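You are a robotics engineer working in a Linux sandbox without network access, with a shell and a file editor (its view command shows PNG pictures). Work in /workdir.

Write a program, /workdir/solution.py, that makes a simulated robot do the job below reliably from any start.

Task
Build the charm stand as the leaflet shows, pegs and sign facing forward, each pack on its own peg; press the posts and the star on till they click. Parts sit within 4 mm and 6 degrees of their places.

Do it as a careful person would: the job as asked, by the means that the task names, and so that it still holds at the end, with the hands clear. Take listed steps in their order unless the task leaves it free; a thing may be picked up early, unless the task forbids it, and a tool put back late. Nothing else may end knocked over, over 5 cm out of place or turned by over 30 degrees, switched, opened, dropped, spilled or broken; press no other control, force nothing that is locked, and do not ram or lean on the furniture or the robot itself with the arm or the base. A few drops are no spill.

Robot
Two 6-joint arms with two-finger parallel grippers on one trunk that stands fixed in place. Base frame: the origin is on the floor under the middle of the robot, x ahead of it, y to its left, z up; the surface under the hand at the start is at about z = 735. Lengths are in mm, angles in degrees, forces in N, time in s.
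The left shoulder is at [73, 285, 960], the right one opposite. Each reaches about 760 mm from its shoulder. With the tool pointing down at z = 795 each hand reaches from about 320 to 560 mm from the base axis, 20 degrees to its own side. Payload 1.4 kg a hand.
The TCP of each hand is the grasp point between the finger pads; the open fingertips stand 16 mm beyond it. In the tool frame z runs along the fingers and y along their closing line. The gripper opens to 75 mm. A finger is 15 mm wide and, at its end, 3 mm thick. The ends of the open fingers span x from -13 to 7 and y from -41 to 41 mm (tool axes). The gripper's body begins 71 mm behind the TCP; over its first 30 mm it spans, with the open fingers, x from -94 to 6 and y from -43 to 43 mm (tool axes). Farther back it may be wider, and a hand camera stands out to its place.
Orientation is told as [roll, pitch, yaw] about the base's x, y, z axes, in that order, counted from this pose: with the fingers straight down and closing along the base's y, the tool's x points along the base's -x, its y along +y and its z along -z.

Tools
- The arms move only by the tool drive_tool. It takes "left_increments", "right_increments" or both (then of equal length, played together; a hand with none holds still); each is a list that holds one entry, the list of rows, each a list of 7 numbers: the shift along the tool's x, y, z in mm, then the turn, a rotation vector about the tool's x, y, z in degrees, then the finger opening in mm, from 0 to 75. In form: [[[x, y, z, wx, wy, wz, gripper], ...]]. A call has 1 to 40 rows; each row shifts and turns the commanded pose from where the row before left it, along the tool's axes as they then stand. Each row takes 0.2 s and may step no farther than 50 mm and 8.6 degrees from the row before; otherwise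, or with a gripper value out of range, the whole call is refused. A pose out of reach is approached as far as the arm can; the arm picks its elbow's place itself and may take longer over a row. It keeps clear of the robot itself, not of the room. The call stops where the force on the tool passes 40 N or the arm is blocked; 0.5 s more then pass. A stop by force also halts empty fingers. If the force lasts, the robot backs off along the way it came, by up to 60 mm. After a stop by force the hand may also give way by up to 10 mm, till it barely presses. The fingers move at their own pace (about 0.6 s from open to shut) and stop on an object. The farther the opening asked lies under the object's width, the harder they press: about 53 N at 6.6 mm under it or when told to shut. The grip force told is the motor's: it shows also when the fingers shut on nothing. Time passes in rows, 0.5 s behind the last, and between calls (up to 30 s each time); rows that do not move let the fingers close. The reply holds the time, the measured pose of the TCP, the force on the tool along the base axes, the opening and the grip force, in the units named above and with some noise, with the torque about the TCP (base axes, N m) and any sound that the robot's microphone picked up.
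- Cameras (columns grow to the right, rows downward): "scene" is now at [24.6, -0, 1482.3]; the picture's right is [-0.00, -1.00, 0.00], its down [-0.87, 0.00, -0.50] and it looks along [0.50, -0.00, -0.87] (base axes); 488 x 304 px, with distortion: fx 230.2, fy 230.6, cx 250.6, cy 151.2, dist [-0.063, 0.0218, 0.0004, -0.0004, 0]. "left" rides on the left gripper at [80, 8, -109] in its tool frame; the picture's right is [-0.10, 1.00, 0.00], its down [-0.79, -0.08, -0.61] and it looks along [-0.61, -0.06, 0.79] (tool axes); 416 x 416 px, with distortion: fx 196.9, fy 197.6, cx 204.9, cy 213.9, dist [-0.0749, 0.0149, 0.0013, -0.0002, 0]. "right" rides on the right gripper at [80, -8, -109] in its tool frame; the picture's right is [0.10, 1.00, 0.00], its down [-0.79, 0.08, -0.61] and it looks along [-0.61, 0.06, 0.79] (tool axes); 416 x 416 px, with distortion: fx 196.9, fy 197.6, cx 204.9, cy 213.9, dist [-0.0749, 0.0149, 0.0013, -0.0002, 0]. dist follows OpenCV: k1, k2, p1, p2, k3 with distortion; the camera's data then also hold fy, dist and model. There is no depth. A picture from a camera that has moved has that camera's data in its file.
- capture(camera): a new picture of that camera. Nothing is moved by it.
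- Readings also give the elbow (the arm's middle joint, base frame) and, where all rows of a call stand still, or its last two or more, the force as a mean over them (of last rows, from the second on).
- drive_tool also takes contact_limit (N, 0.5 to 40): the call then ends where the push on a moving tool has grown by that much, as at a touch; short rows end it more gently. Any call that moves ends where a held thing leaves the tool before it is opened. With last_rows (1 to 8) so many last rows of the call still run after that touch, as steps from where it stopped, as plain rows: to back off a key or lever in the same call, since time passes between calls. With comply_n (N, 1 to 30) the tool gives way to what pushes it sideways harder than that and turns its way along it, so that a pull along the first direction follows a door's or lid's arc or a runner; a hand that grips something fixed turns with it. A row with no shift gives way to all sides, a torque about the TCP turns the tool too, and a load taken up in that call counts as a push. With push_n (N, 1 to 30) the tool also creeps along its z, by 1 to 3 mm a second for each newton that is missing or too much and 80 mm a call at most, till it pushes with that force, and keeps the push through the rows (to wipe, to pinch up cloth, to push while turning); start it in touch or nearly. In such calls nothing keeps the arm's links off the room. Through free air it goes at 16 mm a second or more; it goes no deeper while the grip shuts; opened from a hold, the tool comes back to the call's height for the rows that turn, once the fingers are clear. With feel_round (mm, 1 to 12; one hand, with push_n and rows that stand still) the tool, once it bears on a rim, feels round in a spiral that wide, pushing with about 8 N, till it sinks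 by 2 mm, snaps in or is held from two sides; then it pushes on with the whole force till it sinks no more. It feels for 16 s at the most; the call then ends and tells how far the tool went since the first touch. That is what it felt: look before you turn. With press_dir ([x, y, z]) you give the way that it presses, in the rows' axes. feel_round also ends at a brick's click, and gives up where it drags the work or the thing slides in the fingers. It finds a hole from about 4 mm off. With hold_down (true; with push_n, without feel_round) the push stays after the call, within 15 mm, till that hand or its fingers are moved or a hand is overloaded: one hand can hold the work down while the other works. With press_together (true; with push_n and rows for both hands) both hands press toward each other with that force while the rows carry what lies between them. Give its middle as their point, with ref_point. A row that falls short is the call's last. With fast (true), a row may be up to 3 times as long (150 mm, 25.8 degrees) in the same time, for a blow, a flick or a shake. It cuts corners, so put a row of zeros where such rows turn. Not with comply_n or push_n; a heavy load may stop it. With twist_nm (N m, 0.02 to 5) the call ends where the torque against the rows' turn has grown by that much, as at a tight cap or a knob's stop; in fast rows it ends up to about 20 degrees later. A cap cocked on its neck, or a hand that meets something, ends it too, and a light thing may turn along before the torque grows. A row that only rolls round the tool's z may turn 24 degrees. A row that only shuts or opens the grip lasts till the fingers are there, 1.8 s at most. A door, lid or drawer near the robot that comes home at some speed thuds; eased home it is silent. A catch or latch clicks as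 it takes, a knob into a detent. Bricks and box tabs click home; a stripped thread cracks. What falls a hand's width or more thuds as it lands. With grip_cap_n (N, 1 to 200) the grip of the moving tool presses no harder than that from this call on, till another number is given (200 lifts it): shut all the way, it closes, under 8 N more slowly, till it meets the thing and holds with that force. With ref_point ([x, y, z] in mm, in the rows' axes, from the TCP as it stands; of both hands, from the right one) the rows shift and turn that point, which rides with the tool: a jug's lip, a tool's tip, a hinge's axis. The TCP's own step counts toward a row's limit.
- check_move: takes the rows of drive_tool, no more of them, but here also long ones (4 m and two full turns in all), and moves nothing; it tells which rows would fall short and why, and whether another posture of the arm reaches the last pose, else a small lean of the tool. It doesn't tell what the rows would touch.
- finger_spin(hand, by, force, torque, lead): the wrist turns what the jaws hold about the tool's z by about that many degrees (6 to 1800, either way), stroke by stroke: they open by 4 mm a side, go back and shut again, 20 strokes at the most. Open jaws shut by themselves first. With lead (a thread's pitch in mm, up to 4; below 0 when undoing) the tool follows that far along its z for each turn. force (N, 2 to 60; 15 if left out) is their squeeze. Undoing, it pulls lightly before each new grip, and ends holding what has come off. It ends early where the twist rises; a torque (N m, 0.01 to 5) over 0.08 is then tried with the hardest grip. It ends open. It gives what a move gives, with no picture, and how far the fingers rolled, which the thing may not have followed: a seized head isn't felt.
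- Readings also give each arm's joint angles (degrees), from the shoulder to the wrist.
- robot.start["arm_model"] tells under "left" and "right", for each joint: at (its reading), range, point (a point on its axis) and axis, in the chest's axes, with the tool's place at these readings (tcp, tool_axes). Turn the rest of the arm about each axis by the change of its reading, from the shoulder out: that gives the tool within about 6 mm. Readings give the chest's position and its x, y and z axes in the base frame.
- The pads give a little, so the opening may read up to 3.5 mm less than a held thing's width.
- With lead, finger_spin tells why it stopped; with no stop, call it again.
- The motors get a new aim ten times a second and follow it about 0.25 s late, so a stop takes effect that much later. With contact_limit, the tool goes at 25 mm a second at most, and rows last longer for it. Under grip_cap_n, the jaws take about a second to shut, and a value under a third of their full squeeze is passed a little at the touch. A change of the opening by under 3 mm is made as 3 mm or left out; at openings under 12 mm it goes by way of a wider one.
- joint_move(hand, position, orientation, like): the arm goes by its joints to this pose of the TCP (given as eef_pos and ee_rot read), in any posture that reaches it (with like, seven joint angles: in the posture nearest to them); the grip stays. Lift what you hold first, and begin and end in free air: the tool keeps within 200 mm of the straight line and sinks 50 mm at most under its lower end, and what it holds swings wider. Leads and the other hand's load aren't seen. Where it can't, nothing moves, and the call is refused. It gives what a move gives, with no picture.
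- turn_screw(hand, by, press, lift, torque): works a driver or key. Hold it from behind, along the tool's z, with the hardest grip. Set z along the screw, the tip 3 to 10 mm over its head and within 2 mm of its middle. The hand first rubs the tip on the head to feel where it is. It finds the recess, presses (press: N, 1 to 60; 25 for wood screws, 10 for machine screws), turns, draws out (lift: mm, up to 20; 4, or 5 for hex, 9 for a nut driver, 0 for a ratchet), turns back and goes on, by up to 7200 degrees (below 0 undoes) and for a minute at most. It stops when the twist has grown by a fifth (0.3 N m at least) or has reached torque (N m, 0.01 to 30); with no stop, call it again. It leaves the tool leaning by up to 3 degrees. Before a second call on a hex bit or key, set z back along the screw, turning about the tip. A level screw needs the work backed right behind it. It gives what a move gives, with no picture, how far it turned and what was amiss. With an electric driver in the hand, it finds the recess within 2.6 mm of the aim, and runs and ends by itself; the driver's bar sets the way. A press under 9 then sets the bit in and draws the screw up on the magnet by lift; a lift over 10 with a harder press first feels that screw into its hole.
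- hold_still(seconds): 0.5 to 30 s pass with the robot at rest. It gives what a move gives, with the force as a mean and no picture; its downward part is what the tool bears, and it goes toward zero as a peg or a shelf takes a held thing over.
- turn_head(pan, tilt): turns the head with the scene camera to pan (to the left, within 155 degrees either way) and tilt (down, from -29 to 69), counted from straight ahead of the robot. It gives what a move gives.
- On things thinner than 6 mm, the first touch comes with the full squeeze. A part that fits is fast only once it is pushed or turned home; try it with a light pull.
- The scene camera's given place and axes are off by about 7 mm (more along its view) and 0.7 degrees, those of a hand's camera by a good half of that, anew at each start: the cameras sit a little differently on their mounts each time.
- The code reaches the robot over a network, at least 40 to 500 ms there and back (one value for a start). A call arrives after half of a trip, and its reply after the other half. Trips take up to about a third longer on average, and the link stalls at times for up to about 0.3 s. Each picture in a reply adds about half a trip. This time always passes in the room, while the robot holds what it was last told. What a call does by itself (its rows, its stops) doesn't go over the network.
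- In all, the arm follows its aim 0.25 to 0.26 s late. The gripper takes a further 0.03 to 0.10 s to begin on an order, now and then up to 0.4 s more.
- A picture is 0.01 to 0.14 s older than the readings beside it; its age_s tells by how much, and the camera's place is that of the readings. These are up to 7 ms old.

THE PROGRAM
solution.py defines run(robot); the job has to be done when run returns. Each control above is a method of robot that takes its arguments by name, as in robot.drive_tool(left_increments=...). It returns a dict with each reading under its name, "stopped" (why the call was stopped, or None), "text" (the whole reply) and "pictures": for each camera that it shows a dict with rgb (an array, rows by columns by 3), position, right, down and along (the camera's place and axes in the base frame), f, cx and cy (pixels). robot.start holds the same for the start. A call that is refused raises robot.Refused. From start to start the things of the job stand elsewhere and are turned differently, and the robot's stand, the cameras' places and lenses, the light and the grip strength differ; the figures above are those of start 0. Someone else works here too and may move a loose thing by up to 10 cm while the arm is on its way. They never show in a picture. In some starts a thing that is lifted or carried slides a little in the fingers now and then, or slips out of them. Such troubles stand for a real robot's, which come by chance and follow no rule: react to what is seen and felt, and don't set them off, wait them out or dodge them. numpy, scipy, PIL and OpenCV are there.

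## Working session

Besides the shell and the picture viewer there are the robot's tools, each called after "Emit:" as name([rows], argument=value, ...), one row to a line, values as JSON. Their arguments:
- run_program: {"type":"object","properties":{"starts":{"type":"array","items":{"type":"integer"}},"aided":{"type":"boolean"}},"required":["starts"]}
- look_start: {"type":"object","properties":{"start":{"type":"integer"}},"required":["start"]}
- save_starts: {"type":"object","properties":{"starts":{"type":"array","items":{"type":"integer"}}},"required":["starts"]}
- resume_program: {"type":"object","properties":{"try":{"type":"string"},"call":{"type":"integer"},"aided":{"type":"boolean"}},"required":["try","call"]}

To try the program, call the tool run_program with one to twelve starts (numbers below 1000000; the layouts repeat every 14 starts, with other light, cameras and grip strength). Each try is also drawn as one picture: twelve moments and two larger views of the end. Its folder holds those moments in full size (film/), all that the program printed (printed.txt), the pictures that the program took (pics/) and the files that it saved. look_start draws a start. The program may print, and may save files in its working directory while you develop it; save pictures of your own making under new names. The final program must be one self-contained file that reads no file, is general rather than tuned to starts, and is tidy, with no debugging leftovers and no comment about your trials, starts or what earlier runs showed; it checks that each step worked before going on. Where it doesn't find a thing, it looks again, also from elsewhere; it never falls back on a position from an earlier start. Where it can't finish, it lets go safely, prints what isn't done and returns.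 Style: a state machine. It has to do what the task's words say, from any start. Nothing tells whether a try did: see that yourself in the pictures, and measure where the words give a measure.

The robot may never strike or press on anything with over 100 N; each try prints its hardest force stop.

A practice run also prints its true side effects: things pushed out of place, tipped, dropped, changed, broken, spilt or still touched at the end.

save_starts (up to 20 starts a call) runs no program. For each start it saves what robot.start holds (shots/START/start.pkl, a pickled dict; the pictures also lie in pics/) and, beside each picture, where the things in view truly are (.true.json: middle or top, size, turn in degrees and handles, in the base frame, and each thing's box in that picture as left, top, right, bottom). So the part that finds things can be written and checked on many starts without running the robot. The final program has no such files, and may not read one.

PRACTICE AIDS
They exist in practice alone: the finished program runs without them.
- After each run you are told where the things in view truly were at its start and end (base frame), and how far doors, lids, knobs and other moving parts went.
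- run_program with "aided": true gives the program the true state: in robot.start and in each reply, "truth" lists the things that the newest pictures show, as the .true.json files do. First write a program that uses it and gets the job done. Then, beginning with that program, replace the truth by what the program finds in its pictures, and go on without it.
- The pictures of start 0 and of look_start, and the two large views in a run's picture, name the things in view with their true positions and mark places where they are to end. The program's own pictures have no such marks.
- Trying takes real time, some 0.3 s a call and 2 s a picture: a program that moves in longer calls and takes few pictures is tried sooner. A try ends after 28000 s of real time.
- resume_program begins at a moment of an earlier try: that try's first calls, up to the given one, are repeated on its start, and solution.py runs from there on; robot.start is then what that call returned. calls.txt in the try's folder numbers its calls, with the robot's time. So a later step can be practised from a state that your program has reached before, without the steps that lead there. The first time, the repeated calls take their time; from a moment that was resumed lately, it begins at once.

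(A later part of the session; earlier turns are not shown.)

```bash
cd /workdir; cat dev/kin.py dev/bot1.py dev/vis0.py dev/fit0.py
```

```text
import numpy as np, cv2, pickle, os, time
from scipy.spatial.transform import Rotation as Rot
np.set_printoptions(precision=2,suppress=True,linewidth=170)
R0=np.diag([-1.,1,-1])
def rpy(r,p,y): return Rot.from_euler('xyz',[r,p,y],degrees=True).as_matrix()@R0
def to_rpy(R): return Rot.from_matrix(R@R0.T).as_euler('xyz',degrees=True)
def rot(v): return cv2.Rodrigues(np.asarray(v,float))[0]
def rvec(R): return Rot.from_matrix(R).as_rotvec()
def T(R=np.eye(3),p=(0,0,0)):
    M=np.eye(4);M[:3,:3]=R;M[:3,3]=p;return M
def inv(M): return T(M[:3,:3].T,-M[:3,:3].T@M[:3,3])
def P(p,r=0,pi=0,y=0): return T(rpy(r,pi,y),p)
SIDE={'left':1,'right':-1}
LO=np.array([-148,-88,2,-88,2,-118.]);HI=np.array([173,118,175,88,178,118.])
def chain(h):
    s=SIDE[h];y=300*s
    pts=np.array([[60,y,919],[80,y,960],[80,y,1224],[325,y,1284],[399,y,1284],[434.3,y,1284.]])
    ax=np.array([[0,0,-s],[0,1,0],[0,1,0],[0,1,0],[0,0,s],[-s,0,0.]])
    return pts,ax,T(np.array([[0,0,1],[0,1,0],[-1,0,0.]]),[565.3,y,1240])
Q0=np.array([0,0,90,0,90,0.])
def fk(h,q,full=False):
    pts,ax,M=chain(h);A=np.eye(4);ps=[];As=[]
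    for i in range(6):
        ps.append(A[:3,:3]@pts[i]+A[:3,3]);As.append(A[:3,:3]@ax[i])
        R=rot(ax[i]*np.radians(q[i]-Q0[i]));A=A@T(R,pts[i]-R@pts[i])
    return (A@M,np.array(ps),np.array(As)) if full else A@M
def ik(h,M):
    s=SIDE[h];R=M[:3,:3];W=M[:3,3]-166.3*R[:,2]-44*R[:,0]
    az=np.arctan2(W[1]-300*s,W[0]-60);Rz=rot([0,0,-az]);z=Rz@R[:,2];x=Rz@R[:,0]
    lat=np.arcsin(np.clip(z[1],-1,1));pitch=np.arctan2(-z[2],z[0])
    xl=rot([0,0,-lat])@rot([0,-pitch,0])@x
    roll=np.arctan2(xl[1],-xl[2])
    r=np.hypot(W[0]-60,W[1]-300*s)-20-74*np.cos(pitch);v=W[2]-960+74*np.sin(pitch)
    l1,l2=264,np.hypot(245,60);d=np.hypot(r,v);c=(d*d-l1*l1-l2*l2)/(2*l1*l2)
    if abs(c)>1: return None
    b=np.arccos(c);q2=np.arctan2(r,v)-np.arctan2(l2*np.sin(b),l1+l2*np.cos(b));q3=b+np.arctan2(60,245)
    q=np.degrees([-s*az,q2,q3,pitch-q2-q3+np.pi/2,np.pi/2+s*lat,-s*roll])
    q[3]=(q[3]+180)%360-180
    return q
def margin(h,M):
    q=ik(h,M)
    if q is None: return -99
    return min((q-LO).min(),(HI-q).min(),q[2]-14)
def joints(o,h): return np.array(o[h+'_joint angles'])[[0,1,3,4,5,6]]
def read(o,h): return T(rpy(*o[h+'_ee_rot']),o[h+'_eef_pos'])
def show(M): return '%s %s'%(np.round(M[:3,3],1),np.round(to_rpy(M[:3,:3]),1))
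class Bot:
    def __init__(s,robot):
        s.r=robot; s.last=robot.start; s.grip={'left':75,'right':75}; s.log=[]
        s.cmd={h:read(s.last,h) for h in SIDE}; s.truth=robot.start.get('truth'); s.n=0
    def rows(s,A,B,g,step=40,rstep=8):
        rv=rvec(A[:3,:3].T@B[:3,:3]);d=B[:3,3]-A[:3,3]
        n=int(max(1,np.ceil(np.linalg.norm(d)/step),np.ceil(np.degrees(np.linalg.norm(rv))/rstep)))
        out=[];R=A[:3,:3]
        for i in range(n):
            out.append([float(x) for x in list(R.T@d/n)+list(np.degrees(rv)/n)+[g]]); R=R@rot(rv/n)
        return out
    def drive(s,h,rows,**k):
        s.last=s.r.drive_tool(**{h+'_increments':[rows]},**k); s.last['cmd']=dict(s.cmd); s.last['rows']=(h,rows,k); s.log.append(s.last); s.truth=s.last.get('truth'); return s.last
    def go(s,h,M,g=None,still=2,step=40,v=True,**k):
        if g is not None: s.grip[h]=g
        rows=s.rows(s.cmd[h],M,s.grip[h],step)+[[0,0,0,0,0,0,s.grip[h]]]*still
        s.cmd[h]=M
        o=s.drive(h,rows,**k)
        if v: s.say(h,'go '+show(M))
        return o
    def say(s,h,t):
        o=s.last;M=s.cmd[h];m=read(o,h);q=ik(h,M)
        print('%6.1f'%o['time'],h[0],t,'err',m[:3,3]-M[:3,3],'dq',None if q is None else np.round(joints(o,h)-q,1),'F',o.get(h+'_mean force',o[h+'_wrist_force']),'w',o[h+'_gripper_width'],o[h+'_grip_force'],o['stopped'] or '',{k:v for k,v in o.items() if 'sound' in k or 'hear' in k} or '')
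    def cap(s,c,tag=''):
        o=s.r.capture(camera=c); o['at']=s.last; o['tag']=tag; o['cam']=c; s.log.append(o); s.truth=o.get('truth'); print('   pic',s.n,c,tag); s.n+=1; return o
    def save(s): pickle.dump(s.log,open('log.pkl','wb'))
def aim(target,pitch,yaw,off):
    R=rpy(0,-pitch,yaw); return T(R,np.array(target)-R@np.array(off,float))
import sys;sys.path.insert(0,'/workdir/dev')
from kin import *
import json
class Cam:
    def __init__(s,p):
        s.f=np.array([p['f'],p.get('fy',p['f'])]);s.c=np.array([p['cx'],p['cy']]);s.d=np.array(p['dist'],float)
        R=np.array([p['right'],p['down'],p['along']]).T;u,_,v=np.linalg.svd(R);s.T=T(u@v,p['position'])
        s.rgb=p['rgb'];s.h,s.w=s.rgb.shape[:2]
        s.img=(255*(s.rgb/255.)**2.2).astype(np.float32)
    def proj(s,X):
        z=np.maximum(X[...,2],1e-3);x=X[...,0]/z;y=X[...,1]/z;r2=np.minimum(x*x+y*y,4);k1,k2,p1,p2,k3=s.d
        g=1+r2*(k1+r2*(k2+r2*k3))
        return np.stack([x*g+2*p1*x*y+p2*(r2+2*x*x),y*g+p1*(r2+2*y*y)+2*p2*x*y],-1)*s.f+s.c
    def ray(s,uv):
        K=np.array([[s.f[0],0,s.c[0]],[0,s.f[1],s.c[1]],[0,0,1]])
        p=cv2.undistortPoints(np.asarray(uv,float).reshape(-1,1,2),K,s.d).reshape(-1,2)
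        return np.c_[p,np.ones(len(p))]
def tf(M,X): return np.asarray(X)@M[:3,:3].T+M[:3,3]
def dT(v): return T(rot(v[3:]),v[:3])
class Shape:
    """convex pieces + edges"""
    def __init__(s): s.A=[];s.B=[];s.N1=[];s.N2=[];s.smooth=[];s.solids=[];s.tag=[]
    def edge(s,a,b,n1,n2,smooth=False,tag=''):
        s.A.append(np.array(a,float));s.B.append(np.array(b,float));s.N1.append(np.array(n1,float));s.N2.append(np.array(n2,float));s.smooth.append(smooth);s.tag.append(tag)
    def prism(s,poly,lo,hi,M=np.eye(4),smooth=False,solid=True,caps=(1,1),tag='',sides=True):
        poly=np.array(poly,float);n=len(poly);R=M[:3,:3];e=np.roll(poly,-1,0)-poly
        N=np.c_[e[:,1],-e[:,0],np.zeros(n)];N/=np.linalg.norm(N,axis=1)[:,None];N=N@R.T;z=R[:,2]
        L=tf(M,np.c_[poly,np.full(n,lo)]);H=tf(M,np.c_[poly,np.full(n,hi)])
        for i in range(n):
            j=(i+1)%n
            if caps[0]: s.edge(L[i],L[j],N[i],-z,tag=tag+'lo')
            if caps[1]: s.edge(H[i],H[j],N[i],z,tag=tag+'hi')
            if sides: s.edge(L[i],H[i],N[i],N[i-1],smooth,tag=tag+'side')
        if solid: s.solids.append(np.r_[np.c_[N,(N*L).sum(1)],[[*z,z@H[0]]],[[*-z,-z@L[0]]]])
        return s
    def decal(s,poly,M,tag='decal'):
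        Q=tf(M,np.c_[poly,np.zeros(len(poly))])
        for i in range(len(Q)): s.edge(Q[i],Q[(i+1)%len(Q)],M[:3,2],M[:3,2],tag=tag)
        return s
    def done(s):
        for k in ['A','B','N1','N2','smooth','tag']: setattr(s,k,np.array(getattr(s,k)))
        return s
def rect(a,b,x=0,y=0): return np.array([[-a,-b],[a,-b],[a,b],[-a,b]])/2+[x,y]
def circ(r,x=0,y=0,n=16): t=np.arange(n)*2*np.pi/n; return np.c_[np.cos(t),np.sin(t)]*r/np.cos(np.pi/n/1.4)+[x,y]
FRONT=np.array([[0,0,-1],[-1,0,0],[0,1,0.]])   # (right, up, toward viewer) seen from the robot
def front(x=0,y=0,z=0): return T(FRONT,(x,y,z))
D=dict(fL=259,fW=98.7,fH=17.3,sx=22,sy=112,sw=10,sh=13.5,
       pw=21.8,ph=65.8,tw=10,pH=92.5,
       rL=250,rW=22,rH=14,hw=11.4,hy=112,gy=66,gr=2.2,gl=42,gz=9,gt=0,
       nL=250,nW=20,nH=36,nr=2.7,nh=7.7,
       kW=40,kD=18,kH=42,kt=2.6,kT=66,kc=5,lw=34,lz=21.2,h0=48,h1=52.5,h2=61.2,hb=5.7,hm=8.7,
       cr=10,ch=11.7,sR=17,sr=9.2,sz=21.5,st=8)
def shapes(d):
    S={}
    s=Shape().prism(rect(d['fW'],d['fL']),0,d['fH'])
    for k in(-1,1): s.prism(rect(d['sw'],d['sw'],d['sx'],k*d['sy']),d['fH'],d['fH']+d['sh'],tag='stud')
    S['foot']=s.done()
    S['post']=Shape().prism(rect(d['pw'],d['pw']),0,d['ph']).prism(rect(d['tw'],d['tw']),d['ph'],d['pH'],tag='ten').done()
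    s=Shape().prism(rect(d['rW'],d['rL']),0,d['rH'])
    for k in(-1,1): s.decal(rect(d['hw'],d['hw'],0,k*d['hy']),T(p=(0,0,d['rH'])))
    for k in(-1,0,1): s.prism(circ(d['gr']),0,d['gl'],T(rot([0,np.radians(d['gt']),0]),(-d['rW']/2,k*d['gy'],d['gz']))@front(),smooth=True,caps=(0,1),tag='peg')
    S['rail']=s.done()
    S['sign']=Shape().prism(rect(d['nW'],d['nL']),0,d['nH']).prism(circ(d['nr']),d['nH'],d['nH']+d['nh'],smooth=True,tag='stud').done()
    w=d['kW']/2;c=d['kc']
    s=Shape().prism(rect(d['kD'],d['kW']),0,d['kH']).prism([[-w,d['kH']],[w,d['kH']],[w,d['kT']-c],[w-c,d['kT']],[c-w,d['kT']],[-w,d['kT']-c]],-d['kt']/2,d['kt']/2,front(),tag='tab')
    s.decal(rect(d['lw'],d['lw'],0,d['lz']),front(-d['kD']/2),'label')
    s.decal([[-d['hb'],d['h0']],[d['hb'],d['h0']],[d['hm'],d['h1']],[0,d['h2']],[-d['hm'],d['h1']]],front(-d['kt']/2),'hole')
    S['pack']=s.done()
    t=np.pi/2+np.arange(10)*np.pi/5;r=np.tile([d['sR'],d['sr']],5)
    S['star']=Shape().prism(circ(d['cr']),0,d['ch'],smooth=True).prism(np.c_[r*np.cos(t),r*np.sin(t)+d['sz']],-d['st']/2,d['st']/2,front(),solid=False,tag='star').done()
    return S
KIND={'stand foot':'foot','peg rail':'rail','header sign':'sign','square post':'post','star topper':'star'}
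def truth_objs(things):
    out=[]
    for t in things:
        k=KIND.get(t['name'],'pack' if 'pack' in t['name'] else None)
        if k is None: continue
        M=T(rot([0,0,np.radians(t['yaw']+90)]),[*t['centre'][:2],t['foot_top_z'][0]])
        if k=='rail': M=M@T(p=(21,0,0))
        out.append([k,M,t['name']])
    return out
def start_truth(s):
    Tt={}
    for c in ['scene','left','right']:
        for t in json.load(open(f'/workdir/shots/{s%14}/pics/000_{c}.true.json'))['things']: Tt[(t['name'],tuple(t['centre']))]=t
    return truth_objs([Tt[k] for k in sorted(Tt)])
def hidden(X,solids):
    """X in camera frame; solids: plane arrays in the camera frame"""
    out=np.zeros(len(X),bool);L=np.linalg.norm(X,axis=1)
    for pl in solids:
        den=X@pl[:,:3].T;d=pl[:,3]-0.15
        with np.errstate(divide='ignore',invalid='ignore'): t=d/den
        tin=np.where(den<0,t,0).max(1);tout=np.where(den>0,t,1).min(1)
        out|=tin<np.minimum(tout,1)
    return out
def planes(M,pl):
    n=pl[:,:3]@M[:3,:3].T;return np.c_[n,pl[:,3]+n@M[:3,3]]
def sample(cam,sh,M,solids,step=3):
    """visible edge samples; M: object in camera frame. returns edge idx, fraction"""
    eye=inv(M)[:3,3];v=eye-(sh.A+sh.B)/2;v/=np.linalg.norm(v,axis=1)[:,None]
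    f1=(sh.N1*v).sum(1);f2=(sh.N2*v).sum(1)
    ok=np.where(sh.smooth,f1*f2<0,np.maximum(f1,f2)>0)
    a,b=tf(M,sh.A),tf(M,sh.B);ok&=(np.maximum(a[:,2],b[:,2])>20)
    n=np.clip(np.round(np.linalg.norm(cam.proj(a)-cam.proj(b),axis=1)/step),1,100).astype(int)*ok
    e=np.repeat(np.arange(len(n)),n);t=(np.arange(len(e))-np.repeat(np.cumsum(n)-n,n)+.5)/n[e]
    X=a[e]+(b-a)[e]*t[:,None];u=cam.proj(X)
    k=(X[:,2]>20)&(u>4).all(1)&(u<[cam.w-5,cam.h-5]).all(1)
    e,t,X=e[k],t[k],X[k];k=~hidden(X,solids)
    return e[k],t[k],(f1*f2<0)[e[k]]
def overlay(cam,Tc,objs,S,k=3,pts=None):
    im=cv2.resize(np.ascontiguousarray(cam.rgb[:,:,::-1]),None,fx=k,fy=k,interpolation=cv2.INTER_CUBIC)
    sol=[planes(inv(Tc)@M,p) for o,M,*_ in objs for p in S[o].solids]
    for o,M,*_ in objs:
        sh=S[o];Mc=inv(Tc)@M;e,t,_=sample(cam,sh,Mc,sol,step=6/k)
        for u in cam.proj(tf(Mc,sh.A[e]+(sh.B-sh.A)[e]*t[:,None])): 
            x,y=np.round((u+.5)*k-.5).astype(int);im[y:y+2,x:x+2]=(0,0,255) if o!='pack' else (0,255,0)
    return im
from vis0 import *
from scipy.ndimage import map_coordinates
def prep(cam):
    if hasattr(cam,'lg'): return
    g=np.log(cam.rgb.astype(np.float32)+12);l=g.mean(2,keepdims=True);cam.lg=(l*0.6+(g-l)*1.6).astype(np.float32)
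    b=cv2.GaussianBlur(cam.lg,(0,0),0.7);gx=cv2.Sobel(b,-1,1,0)/8;gy=cv2.Sobel(b,-1,0,1)/8
    tot=np.sqrt((gx*gx+gy*gy).sum(2));E=[]
    for k in range(12):
        a=k*np.pi/12;m=np.linalg.norm(gx*np.cos(a)+gy*np.sin(a),axis=2);m=m*(m/(tot+1e-6))**6
        E.append(m*m/(m*m+0.035**2))
    cam.E=np.array(E,np.float32);cam.Eb={}
    dark=cv2.morphologyEx((cam.rgb.max(2)<75).astype(np.uint8),cv2.MORPH_OPEN,np.ones((3,3)))
    n,lab=cv2.connectedComponents(dark);m=np.isin(lab,[x for x in np.unique(lab[330:]) if x])
    cam.block=cv2.dilate(m.astype(np.uint8),np.ones((7,7)))>0 if cam.w==416 else np.zeros((cam.h,cam.w),bool)
def emap(cam,s):
    if s not in cam.Eb:
        E=np.array([cv2.GaussianBlur(e,(0,0),s) for e in cam.E])*np.sqrt(1+s*s/2);E=np.minimum(E,1)
        E[:,cam.block]=0.3;cam.Eb[s]=E
    return cam.Eb[s]
def gather(cam,Tc,objs,S,step=3):
    Ti=inv(Tc);sol=[planes(Ti@M,p) for o,M,*_ in objs for p in S[o].solids];out=[]
    for j,(o,M,*_) in enumerate(objs):
        sh=S[o];e,t,sil=sample(cam,sh,Ti@M,sol,step)
        X=tf(Ti@M,sh.A[e]+(sh.B-sh.A)[e]*t[:,None]);d=(sh.B-sh.A)[e]@(Ti@M)[:3,:3].T;d/=np.linalg.norm(d,axis=1)[:,None]
        u=cam.proj(X);tt=cam.proj(X+d*.1)-u;tt/=np.linalg.norm(tt,axis=1)[:,None]
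        out.append(np.c_[np.full(len(e),j),e,t,sil,X,u,tt[:,1],-tt[:,0]])
    return np.vstack(out)
def jac(cam,X):
    J=np.stack([(cam.proj(X+d*.01)-cam.proj(X-d*.01))/.02 for d in np.eye(3)],-1)
    return np.concatenate([J,np.cross(X[:,None,:],J)],-1)
rng=np.random.default_rng(0)
def search(cam,Tc,objs,S,C):
    G=gather(cam,Tc,objs,S,4);X,u,n=G[:,4:7],G[:,7:9],G[:,9:11]
    w=np.where(G[:,3]>0,1,.4);b=np.round(np.arctan2(n[:,1],n[:,0])/np.pi*12).astype(int)%12
    J=jac(cam,X)@np.linalg.cholesky(C);Z=rng.normal(size=(4000,6))
    for s,spread in [(4,.4),(4,.25),(2.5,.15),(2.5,.1),(1.5,.06),(1.5,.04),(.7,.02),(.7,0)]:
        U=np.round(u+np.einsum('nij,mj->mni',J,Z)).astype(int);ins=(U>=0).all(2)&(U<[cam.w,cam.h]).all(2)
        v=np.where(ins,emap(cam,s)[b,np.clip(U[...,1],0,cam.h-1),np.clip(U[...,0],0,cam.w-1)],.3)@w/w.sum()-0.002*(Z*Z).sum(1)
        Z=Z[np.argsort(-v)[:40]];best=Z[0]
        Z=np.r_[Z,np.repeat(Z,30,0)+rng.normal(size=(1200,6))*spread]
    return Tc@inv(dT(np.linalg.cholesky(C)@best)),v.max()
def peaks(cam,u,n,K=3):
    s=np.arange(-K-1,K+1.01,.5);t=np.c_[-n[:,1],n[:,0]]
    pr=0
    for o in(-1,0,1):
        p=(u+t*o)[:,None]+n[:,None]*s[None,:,None]
        pr=pr+cv2.remap(cam.img,p[...,0].astype(np.float32),p[...,1].astype(np.float32),cv2.INTER_CUBIC,borderMode=cv2.BORDER_REPLICATE)/3
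    g=(pr[:,3:]-pr[:,:-3])/1.5;s=(s[3:]+s[:-3])/2;m=np.linalg.norm(g,axis=2)
    pk=(m[:,1:-1]>=m[:,:-2])&(m[:,1:-1]>m[:,2:]);sc=np.where(pk,np.minimum(m[:,1:-1],15)*np.exp(-.5*(s[1:-1]/(K*.6))**2),0)
    i=sc.argmax(1)+1;r=np.arange(len(u));a,b,c=m[r,i-1],m[r,i],m[r,i+1]
    off=s[i]+.5*.5*(a-c)/np.minimum(a-2*b+c,-1e-6)
    ui=np.round(u).astype(int)
    return off,np.where((sc.max(1)>0)&~cam.block[ui[:,1],ui[:,0]],b,0)
def refine(cam,Tc,objs,S,C,T0=None):
    for K in [4,3,2,2,1.5]:
        G=gather(cam,Tc,objs,S,2);X,u,n=G[:,4:7],G[:,7:9],G[:,9:11]
        off,m=peaks(cam,u,n,K);J=np.einsum('ni,nij->nj',n,jac(cam,X));d=np.zeros(6)
        for _ in range(4):
            r=off-J@d;w=m*m/(m*m+36)/(1+(r/(K/4))**2)**2
            H=J.T@(J*w[:,None])+np.linalg.inv(C);d=np.linalg.solve(H,J.T@(w*off))
        Tc=Tc@inv(dT(d))
    return Tc,np.linalg.inv(H),np.sqrt((w*r*r).sum()/w.sum()),(w>.3).mean()
C0=np.diag([7,7,7,.05,.05,.05])**2
```

```bash
cd /workdir; cat dev/errfit.py dev/sheet.py solution.py; cat shots/0/pics/000_scene.true.json | head -c 1500; ls start0/pics
```

```text
import sys;sys.path.insert(0,'/workdir/dev')
from vis0 import *
MASS=[(1,1.24,[80,0,1092]),(2,.85,[200,0,1278]),(3,.46,[385,0,1290]),(4,.35,[410,0,1288]),(5,.65,[485,0,1280])]
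def grav(h,q):
    pts,ax,M=chain(h);A=np.eye(4);ps=[];As=[];Fr=[]
    for i in range(6):
        ps.append(A[:3,:3]@pts[i]+A[:3,3]);As.append(A[:3,:3]@ax[i])
        R=rot(ax[i]*np.radians(q[i]-Q0[i]));A=A@T(R,pts[i]-R@pts[i]);Fr.append(A)
    tau=np.zeros(6)
    for k,m,c in MASS:
        c=tf(Fr[k],np.array(c)+[0,300*SIDE[h],0])
        for i in range(k+1): tau[i]+=As[i]@np.cross(c-ps[i],[0,0,-9.81*m])/1000
    return tau
def feats(o,mode):
    h=o['h'];M,ps,As=fk(h,o['q'],True);Tc=o['given'];R=Tc[:3,:3]
    J=np.r_[R.T@np.cross(As,Tc[:3,3]-ps).T,R.T@As.T]*np.pi/180
    tau=grav(h,o['q']);dq=ik(h,o['cmd'])-o['q'];mount=np.diag([1,1,1]+[np.pi/180]*3)
    F=[J,mount];names=['o%d'%i for i in range(1,7)]+['mx','my','mz','ma','mb','mc'];sig=[3]*6+[4]*3+[.5]*3
    if 'g' in mode: F.append((J*tau)[:,1:]);names+=['g%d'%i for i in range(2,7)];sig+=[.3,.3,1,3,3]
    if 's' in mode: F.append((J*np.tanh(tau/.05))[:,4:]);names+=['s5','s6'];sig+=[1,1]
    if 'd' in mode: F.append(J*np.sign(dq));names+=['d%d'%i for i in range(1,7)];sig+=[1]*6
    if 'l' in mode: F.append(J*(o['q']-[0,20,90,45,90,0])/57.3);names+=['l%d'%i for i in range(1,7)];sig+=[1]*6
    if 'b' in mode:
        F.append(np.c_[np.r_[R.T,np.zeros((3,3))],np.r_[R.T@np.cross(np.eye(3),Tc[:3,3]-ps[0]).T,R.T][:,:2]*np.pi/180]);names+=['bx','by','bz','ba','bb'];sig+=[3,3,3,1,1]
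    return np.hstack(F),names,np.array(sig),J,tau,dq
def fit(data,mode,v=True):
    A=[];y=[];W=[]
    for o in data:
        F,names,sig,*_=feats(o,mode);d=inv(o['given'])@o['true'];A.append(F);y.append(np.r_[d[:3,3],rvec(d[:3,:3])]);W.append(np.linalg.inv(o['C']*2+np.diag([.2]*3+[.001]*3)**2))
    w=np.ones(len(A));A=np.array(A);y=np.array(y);W=np.array(W);x=np.zeros(len(sig))
    for it in range(6):
        H=np.einsum('n,nia,nij,njb->ab',w,A,W,A)+np.diag(1/sig**2)
        # nonlinear correction
        r=[]
        for o,F,yy in zip(data,A,y):
            _,_,_,J,_,_=feats(o,'');lin=F@x;m=F[:,6:12]@x[6:12];bb=F[:,-5:]@x[-5:] if 'b' in mode else 0*m;dq=np.linalg.solve(J,lin-m-bb)
            pred=fk(o['h'],o['q']+dq)@inv(fk(o['h'],o['q']))@o['given']@dT(m+bb);d=inv(pred)@o['true'];r.append(np.r_[d[:3,3],rvec(d[:3,:3])])
        r=np.array(r);chi=np.einsum('ni,nij,nj->n',r,W,r)
        if it>1: w=1/(1+chi/(3*np.median(chi)))
        x=x+np.linalg.solve(H,np.einsum('n,nia,nij,nj->a',w,A,W,r)-x/sig**2)
    if v: print('  ',mode.ljust(5),'chi med %.1f'%np.median(chi),'pos',np.median(abs(r[:,:3]),0)*1.48,'rot',np.degrees(np.median(abs(r[:,3:]),0))*1.48)
    if v>1: print('       ',' '.join('%s=%.2f'%z for z in zip(names,x)))
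    return r,x
if __name__=='__main__':
  for st in [0,3,13]:
    out,objs=pickle.load(open(f'/workdir/tmp/cal{st}.pkl','rb'))
    for h in SIDE:
        data=[o for o in out if o['h']==h];print(st,h,'meas sd',np.sqrt(np.median([np.diag(o['C']) for o in data],0))*[1,1,1,57,57,57])
        for mode in ['','g','gs','gd','gl','gb','gsdlb']: fit(data,mode,2 if mode in('g','gsdlb') else 1)
import sys,cv2,pickle,numpy as np
run=sys.argv[1]; idx=eval(sys.argv[2]); k=float(sys.argv[3]); nc=int(sys.argv[4]); crop=eval(sys.argv[5]) if len(sys.argv)>5 else (0,120,416,416)
L=[o for o in pickle.load(open(f'runs/{run}/log.pkl','rb')) if 'cam' in o]
ims=[]
for i in idx:
    o=L[i];im=o['pictures'][o['cam']]['rgb'][:,:,::-1]
    if o['cam']!='scene': im=im[::-1,::-1]
    else: im=cv2.copyMakeBorder(im,112,0,0,0,0)[:,36:452]
    l,t,r,b=crop
    im=cv2.resize(np.ascontiguousarray(im[t:b,l:r]),None,fx=k,fy=k,interpolation=cv2.INTER_CUBIC)
    cv2.putText(im,f"{i} {o['tag']}",(4,16),0,0.6,(0,255,255),2); ims.append(im)
while len(ims)%nc: ims.append(ims[0]*0)
cv2.imwrite('tmp/a.png',np.vstack([np.hstack(ims[i:i+nc]) for i in range(0,len(ims),nc)]))
import numpy as np, cv2, pickle, os, time
from scipy.spatial.transform import Rotation as Rot
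np.set_printoptions(precision=2,suppress=True,linewidth=170)
R0=np.diag([-1.,1,-1])
def rpy(r,p,y): return Rot.from_euler('xyz',[r,p,y],degrees=True).as_matrix()@R0
def to_rpy(R): return Rot.from_matrix(R@R0.T).as_euler('xyz',degrees=True)
def rot(v): return cv2.Rodrigues(np.asarray(v,float))[0]
def rvec(R): return Rot.from_matrix(R).as_rotvec()
def T(R=np.eye(3),p=(0,0,0)):
    M=np.eye(4);M[:3,:3]=R;M[:3,3]=p;return M
def inv(M): return T(M[:3,:3].T,-M[:3,:3].T@M[:3,3])
def P(p,r=0,pi=0,y=0): return T(rpy(r,pi,y),p)
SIDE={'left':1,'right':-1}
LO=np.array([-148,-88,2,-88,2,-118.]);HI=np.array([173,118,175,88,178,118.])
def chain(h):
    s=SIDE[h];y=300*s
    pts=np.array([[60,y,919],[80,y,960],[80,y,1224],[325,y,1284],[399,y,1284],[434.3,y,1284.]])
    ax=np.array([[0,0,-s],[0,1,0],[0,1,0],[0,1,0],[0,0,s],[-s,0,0.]])
    return pts,ax,T(np.array([[0,0,1],[0,1,0],[-1,0,0.]]),[565.3,y,1240])
Q0=np.array([0,0,90,0,90,0.])
def fk(h,q,full=False):
    pts,ax,M=chain(h);A=np.eye(4);ps=[];As=[]
    for i in range(6):
        ps.append(A[:3,:3]@pts[i]+A[:3,3]);As.append(A[:3,:3]@ax[i])
        R=rot(ax[i]*np.radians(q[i]-Q0[i]));A=A@T(R,pts[i]-R@pts[i])
    return (A@M,np.array(ps),np.array(As)) if full else A@M
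def ik(h,M):
    s=SIDE[h];R=M[:3,:3];W=M[:3,3]-166.3*R[:,2]-44*R[:,0]
    az=np.arctan2(W[1]-300*s,W[0]-60);Rz=rot([0,0,-az]);z=Rz@R[:,2];x=Rz@R[:,0]
    lat=np.arcsin(np.clip(z[1],-1,1));pitch=np.arctan2(-z[2],z[0])
    xl=rot([0,0,-lat])@rot([0,-pitch,0])@x
    roll=np.arctan2(xl[1],-xl[2])
    r=np.hypot(W[0]-60,W[1]-300*s)-20-74*np.cos(pitch);v=W[2]-960+74*np.sin(pitch)
    l1,l2=264,np.hypot(245,60);d=np.hypot(r,v);c=(d*d-l1*l1-l2*l2)/(2*l1*l2)
    if abs(c)>1: return None
    b=np.arccos(c);q2=np.arctan2(r,v)-np.arctan2(l2*np.sin(b),l1+l2*np.cos(b));q3=b+np.arctan2(60,245)
    q=np.degrees([-s*az,q2,q3,pitch-q2-q3+np.pi/2,np.pi/2+s*lat,-s*roll])
    q[3]=(q[3]+180)%360-180
    return q
def margin(h,M):
    q=ik(h,M)
    if q is None: return -99
    return min((q-LO).min(),(HI-q).min(),q[2]-14)
def joints(o,h): return np.array(o[h+'_joint angles'])[[0,1,3,4,5,6]]
def read(o,h): return T(rpy(*o[h+'_ee_rot']),o[h+'_eef_pos'])
def show(M): return '%s %s'%(np.round(M[:3,3],1),np.round(to_rpy(M[:3,:3]),1))
class Bot:
    def __init__(s,robot):
        s.r=robot; s.last=robot.start; s.grip={'left':75,'right':75}; s.log=[]
        s.cmd={h:read(s.last,h) for h in SIDE}; s.truth=robot.start.get('truth'); s.n=0
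    def rows(s,A,B,g,step=40,rstep=8):
        rv=rvec(A[:3,:3].T@B[:3,:3]);d=B[:3,3]-A[:3,3]
        n=int(max(1,np.ceil(np.linalg.norm(d)/step),np.ceil(np.degrees(np.linalg.norm(rv))/rstep)))
        out=[];R=A[:3,:3]
        for i in range(n):
            out.append([float(x) for x in list(R.T@d/n)+list(np.degrees(rv)/n)+[g]]); R=R@rot(rv/n)
        return out
    def drive(s,h,rows,**k):
        s.last=s.r.drive_tool(**{h+'_increments':[rows]},**k); s.last['cmd']=dict(s.cmd); s.last['rows']=(h,rows,k); s.log.append(s.last); s.truth=s.last.get('truth'); return s.last
    def go(s,h,M,g=None,still=2,step=40,v=True,**k):
        if g is not None: s.grip[h]=g
        rows=s.rows(s.cmd[h],M,s.grip[h],step)+[[0,0,0,0,0,0,s.grip[h]]]*still
        s.cmd[h]=M
        o=s.drive(h,rows,**k)
        if v: s.say(h,'go '+show(M))
        return o
    def say(s,h,t):
        o=s.last;M=s.cmd[h];m=read(o,h);q=ik(h,M)
        print('%6.1f'%o['time'],h[0],t,'err',m[:3,3]-M[:3,3],'dq',None if q is None else np.round(joints(o,h)-q,1),'F',o.get(h+'_mean force',o[h+'_wrist_force']),'w',o[h+'_gripper_width'],o[h+'_grip_force'],o['stopped'] or '',{k:v for k,v in o.items() if 'sound' in k or 'hear' in k} or '')
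    def cap(s,c,tag=''):
        o=s.r.capture(camera=c); o['at']=s.last; o['tag']=tag; o['cam']=c; s.log.append(o); s.truth=o.get('truth'); print('   pic',s.n,c,tag); s.n+=1; return o
    def save(s): pickle.dump(s.log,open('log.pkl','wb'))
def aim(target,pitch,yaw,off):
    R=rpy(0,-pitch,yaw); return T(R,np.array(target)-R@np.array(off,float))
def run(robot):
    import sys;sys.stdout=open('out.txt','w')
    b=Bot(robot)
    b.go('left',P([230,480,960],0,0,0),v=False)
    h='right'
    b.go(h,P([330,-100,900],0,-30,0),0,v=False)
    for z in [765,755,750,745,740,735,730,725,735,745,765]:
        b.go(h,P([335,-100,z],0,-30,0),0,still=3); print('       T',b.last[h+'_ft_torque'])
    b.go(h,P([335,-100,780],0,-30,0),0,still=3)
    b.go(h,P([335,-100,730],0,-30,0),0,still=0,step=3,contact_limit=4); print(b.last['text'])
    for i in range(2):
        o=b.drive(h,[[0,0,0,0,0,0,0]]*3);print(o[h+'_eef_pos'],o[h+'_ee_rot'],o[h+'_mean force'])
    R=read(o,h)[:3,:3]
    o=b.drive(h,[[0,0,0,0,0,0,0]]*10,push_n=15,press_dir=list(R.T@[0,0,-1]));print(o['text'][:0],[ (k,v) for k,v in o.items() if k.startswith('right') or k=='stopped'],o['text'].split('\n')[-3:])
    for i in range(2):
        o=b.drive(h,[[0,0,0,0,0,0,0]]*3);print(o[h+'_eef_pos'],o[h+'_ee_rot'],o[h+'_mean force'])
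    b.cmd[h]=read(o,h)
    b.go(h,P([335,-100,800],0,-30,0),0,still=3)
    b.go(h,P([335,-100,762],0,-30,0),0,still=3)
    for x in [355,365,370,375,380,385,390]:
        b.go(h,P([x,-100,762],0,-30,0),0,still=3)
    b.go(h,P([335,-100,800],0,-30,0),0,still=3);b.cap('scene')
    b.save();sys.stdout.flush()
{"time_s": 0.0, "things": [{"name": "peg rail", "centre": [325.0, 214.0, 742.0], "size": [250.0, 64.0, 14.0], "yaw": -68.0, "tilt": 0, "foot_top_z": [735.0, 749.0], "box": [152, 159, 224, 196]}, {"name": "red bear pack", "centre": [459.0, -271.0, 768.0], "size": [40.0, 18.0, 66.0], "yaw": -91.0, "tilt": 0, "foot_top_z": [735.0, 801.0], "box": [320, 137, 337, 149]}, {"name": "yellow bear pack", "centre": [305.0, -247.0, 768.0], "size": [40.0, 18.0, 66.0], "yaw": -98.0, "tilt": 0, "foot_top_z": [735.0, 801.0], "box": [320, 178, 338, 190]}, {"name": "blue bear pack", "centre": [512.0, -401.0, 768.0], "size": [40.0, 18.0, 66.0], "yaw": -89.0, "tilt": 0, "foot_top_z": [735.0, 801.0], "box": [352, 125, 369, 137]}, {"name": "peg rail", "centre": [497.0, 219.0, 742.0], "size": [250.0, 64.0, 14.0], "yaw": -83.0, "tilt": 0, "foot_top_z": [735.0, 749.0], "box": [176, 126, 227, 146]}, {"name": "pink heart pack", "centre": [346.0, -306.0, 768.0], "size": [40.0, 18.0, 66.0], "yaw": -122.0, "tilt": 0, "foot_top_z": [735.0, 801.0], "box": [335, 164, 353, 179]}, {"name": "purple heart pack", "centre": [409.0, -320.0, 768.0], "size": [40.0, 18.0, 66.0], "yaw": -82.0, "tilt": 0, "foot_top_z": [735.0, 801.0], "box": [336, 149, 354, 161]}, {"name": "green heart pack", "centre": [283.0, -402.0, 768.0], "size": [40.0, 18.0, 66.0], "yaw": -86.0, "tilt": 0, "foot_top_z": [735.0, 801.0], "box": [366, 184, 387, 195]}, {"name": "header sign", "centre": [626.0, 154.0, 757.0], "size": [250.0, 20.0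, 44.0],000_left.json
000_left.png
000_right.json
000_right.png
000_scene.json
000_scene.png
```

View /workdir/start0/pics/000_scene.png

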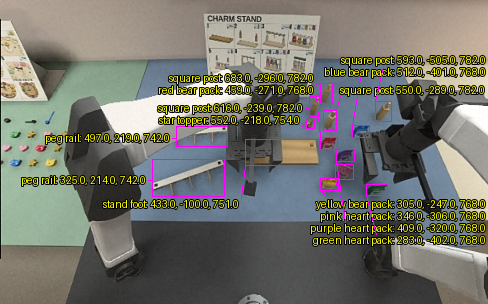

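```bash
cd /workdir; ls runs/003_start0/pics | tr '\n' ' '; python3 -c "
import cv2,numpy as np
a=[cv2.resize(cv2.imread(f'runs/003_start0/pics/{n}_right.png')[::-1,::-1].copy(),None,fx=2.3,fy=2.3,interpolation=cv2.INTER_CUBIC) for n in ['015','022']]
cv2.imwrite('tmp/a.png',np.hstack(a))"
```

```text
000_left.json 000_left.png 000_right.json 000_right.png 000_scene.json 000_scene.png 007_scene.json 007_scene.png 010_right.json 010_right.png 013_right.json 013_right.png 015_right.json 015_right.png 017_right.json 017_right.png 019_right.json 019_right.png 022_right.json 022_right.png 
```

View /workdir/tmp/a.png

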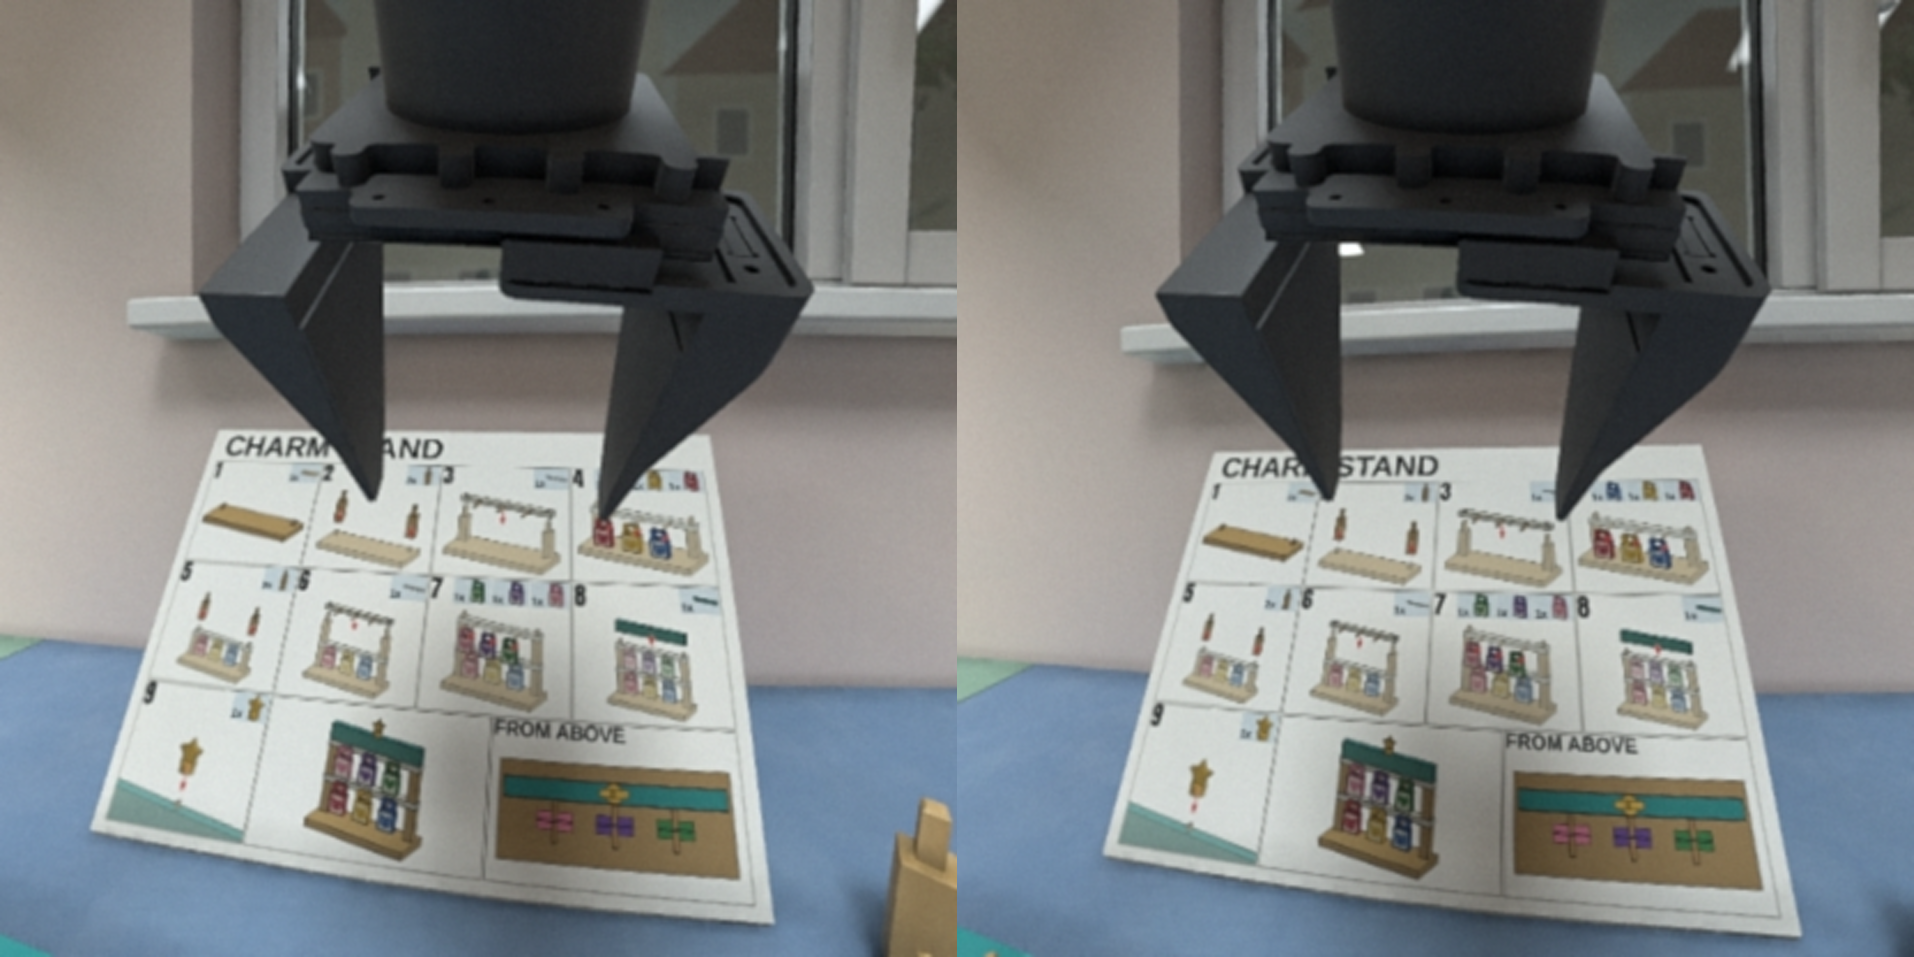

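```bash
cd /workdir; cat > tmp/rect.py <<'E'
import cv2,numpy as np,json
out=[]
for n,c in [('015',[(501,759),(730,773),(740,879),(497,858)]),('022',[(1514-957,771),(1745-957,780),(1763-957,890),(1512-957,875)])]:
    im=cv2.imread(f'runs/003_start0/pics/{n}_right.png')
    j=json.load(open(f'runs/003_start0/pics/{n}_right.json'))
    K=np.array([[j['f'],0,j['cx']],[0,j['fy'],j['cy']],[0,0,1]]);d=np.array(j['dist'])
    c=415-((np.array(c,float)+.5)/2.3-.5)
    u=cv2.undistortPoints(c.reshape(-1,1,2),K,d).reshape(-1,2)
    k=4;dst=np.array([[20,20],[280,20],[280,120],[20,120]])*k
    H=cv2.getPerspectiveTransform(dst.astype(np.float32),u.astype(np.float32))
    yy,xx=np.mgrid[0:140*k,0:300*k];p=cv2.perspectiveTransform(np.stack([xx,yy],-1).reshape(-1,1,2).astype(np.float32),H).reshape(-1,2)
    q=cv2.projectPoints(np.c_[p,np.ones(len(p))].astype(float),np.zeros(3),np.zeros(3),K,d)[0].reshape(140*k,300*k,2).astype(np.float32)
    w=cv2.remap(im,q[...,0],q[...,1],cv2.INTER_LANCZOS4)
    w=np.clip(w*1.6,0,255).astype(np.uint8)
    for y in range(0,101,10):
        cv2.line(w,(0,(y+20)*k),(60,(y+20)*k),(0,0,255),1);cv2.putText(w,str(50-y),(2,(y+20)*k-2),0,.5,(0,0,255));cv2.line(w,(1140,(y+20)*k),(1200,(y+20)*k),(0,0,255),1)
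    out.append(w)
    col=w[:,(150+6)*k:(150+16)*k].mean(1)
    print([(50-(y/k-20),*col[y].astype(int).tolist()) for y in range(36*k,88*k,k*2)])
cv2.imwrite('tmp/a.png',np.vstack(out))
E
python3 tmp/rect.py
```

```text
[(34.0, 85, 109, 106), (32.0, 93, 112, 91), (30.0, 103, 128, 101), (28.0, 97, 137, 122), (26.0, 107, 165, 168), (24.0, 114, 185, 200), (22.0, 111, 181, 194), (20.0, 103, 161, 160), (18.0, 103, 142, 122), (16.0, 112, 136, 103), (14.0, 103, 123, 94), (12.0, 92, 115, 106), (10.0, 108, 141, 152), (8.0, 113, 154, 176), (6.0, 110, 151, 177), (4.0, 117, 148, 176), (2.0, 122, 130, 158), (0.0, 127, 104, 132), (-2.0, 141, 93, 123), (-4.0, 149, 90, 120), (-6.0, 141, 83, 109), (-8.0, 124, 68, 92), (-10.0, 132, 75, 101), (-12.0, 146, 89, 116), (-14.0, 142, 90, 118), (-16.0, 128, 97, 125)]
[(34.0, 113, 146, 149), (32.0, 102, 125, 105), (30.0, 119, 137, 99), (28.0, 118, 143, 107), (26.0, 112, 155, 137), (24.0, 127, 189, 192), (22.0, 130, 199, 208), (20.0, 121, 182, 181), (18.0, 114, 157, 137), (16.0, 123, 148, 110), (14.0, 119, 137, 99), (12.0, 106, 128, 109), (10.0, 116, 148, 153), (8.0, 126, 168, 189), (6.0, 122, 168, 195), (4.0, 127, 167, 196), (2.0, 136, 157, 183), (0.0, 123, 112, 138), (-2.0, 142, 97, 125), (-4.0, 163, 101, 130), (-6.0, 158, 93, 120), (-8.0, 146, 84, 111), (-10.0, 145, 82, 110), (-12.0, 156, 92, 121), (-14.0, 159, 100, 131), (-16.0, 138, 100, 129)]
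```

View /workdir/tmp/a.png

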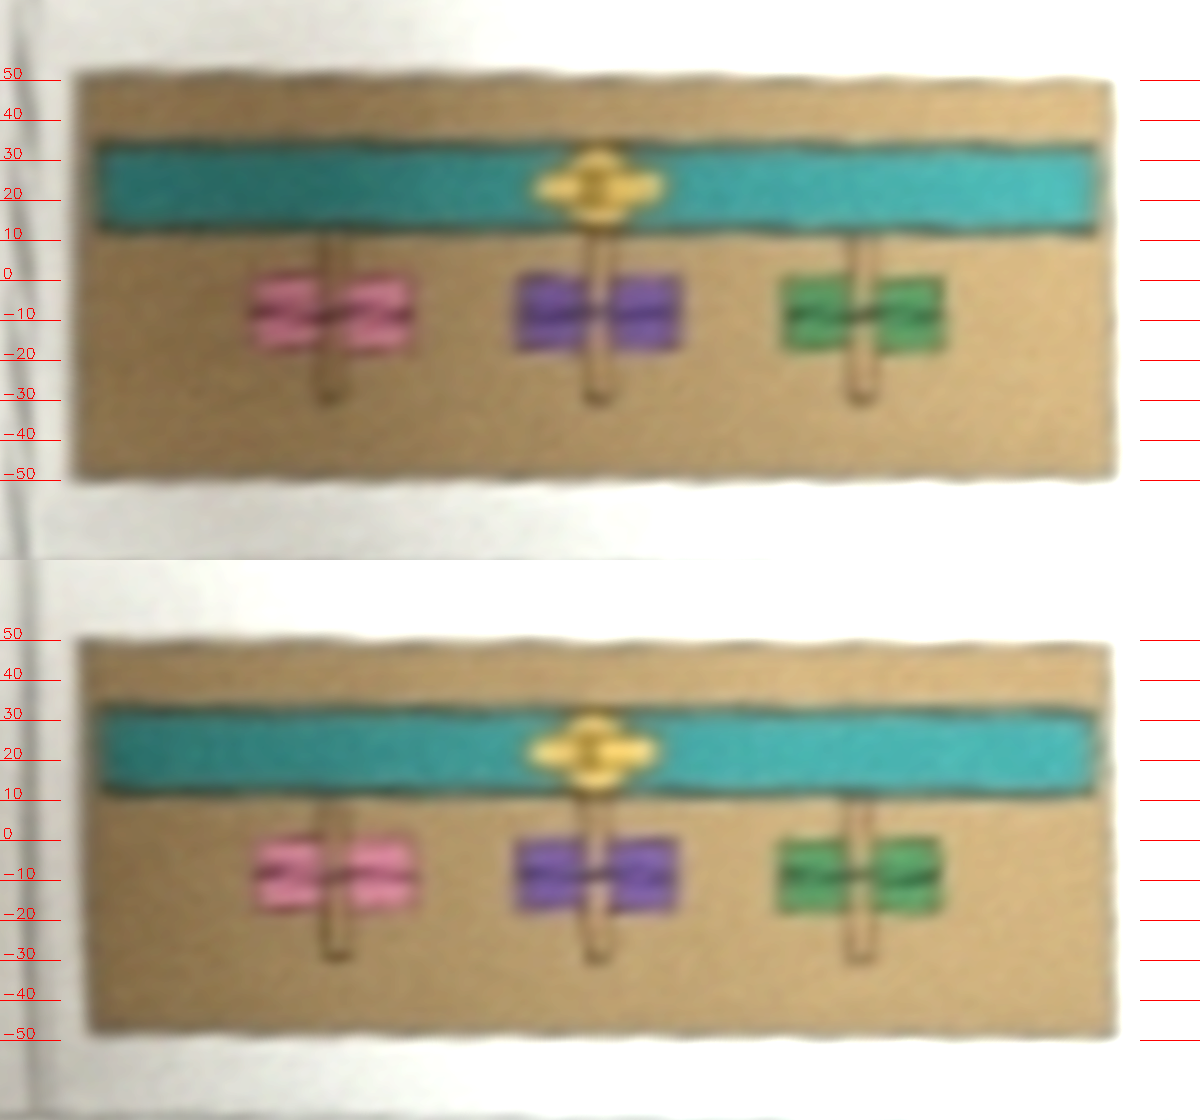

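```bash
cd /workdir; python3 -c "
import pickle,json
L=[o for o in pickle.load(open('runs/006_start0/log.pkl','rb')) if 'cam' in o]
print([(i,o['cam'],o['tag'],o['at'].get(o['cam']+'_gripper_width')) for i,o in enumerate(L)])
for s in range(14):
    seen={}
    for c in ['scene','left','right']:
        for t in json.load(open(f'shots/{s}/pics/000_{c}.true.json'))['things']: seen[t['name']]=t
    print(s,[(k,t['centre'],t['size'],t['yaw'],t['tilt'],t['foot_top_z']) for k,t in seen.items() if 'leaf' in k or 'foot' in k], [k for k in seen if not any(w in k for w in ['leaf','foot','pack','post','rail','sign','star'])])
"
```

```text
[(0, 'right', '', 75.0), (1, 'right', '', 75.0), (2, 'right', '', 75.0), (3, 'right', '', 75.0), (4, 'scene', '', None), (5, 'left', '', 0.0), (6, 'left', '', 20.0), (7, 'left', '', 40.0), (8, 'left', '', 75.0)]
0 [('stand foot', [433.0, -100.0, 751.0], [260.0, 100.0, 32.0], -90.0, 0, [735.0, 767.0])] []
1 [('stand foot', [433.0, -100.0, 751.0], [260.0, 100.0, 32.0], -90.0, 0, [735.0, 767.0])] []
2 [('stand foot', [433.0, 0.0, 751.0], [260.0, 100.0, 32.0], -90.0, 0, [735.0, 767.0])] []
3 [('stand foot', [433.0, 0.0, 751.0], [260.0, 100.0, 32.0], -90.0, 0, [735.0, 767.0])] []
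4 [] ['paint']
5 [('stand foot', [483.0, -50.0, 751.0], [260.0, 100.0, 32.0], -90.0, 0, [735.0, 767.0])] ['paint']
6 [('stand foot', [433.0, 0.0, 751.0], [260.0, 100.0, 32.0], -90.0, 0, [735.0, 767.0])] []
7 [('stand foot', [483.0, 50.0, 751.0], [260.0, 100.0, 32.0], -90.0, 0, [735.0, 767.0])] []
8 [('stand foot', [483.0, -50.0, 751.0], [260.0, 100.0, 32.0], -90.0, 0, [735.0, 767.0])] ['paint']
9 [('stand foot', [433.0, 0.0, 751.0], [260.0, 100.0, 32.0], -90.0, 0, [735.0, 767.0])] []
10 [('stand foot', [433.0, -100.0, 751.0], [260.0, 100.0, 32.0], -90.0, 0, [735.0, 767.0])] []
11 [('stand foot', [433.0, -100.0, 751.0], [260.0, 100.0, 32.0], -90.0, 0, [735.0, 767.0])] []
12 [('stand foot', [433.0, -100.0, 751.0], [260.0, 100.0, 32.0], -90.0, 0, [735.0, 767.0])] []
13 [('stand foot', [483.0, 0.0, 751.0], [260.0, 100.0, 32.0], -90.0, 0, [735.0, 767.0])] []
```

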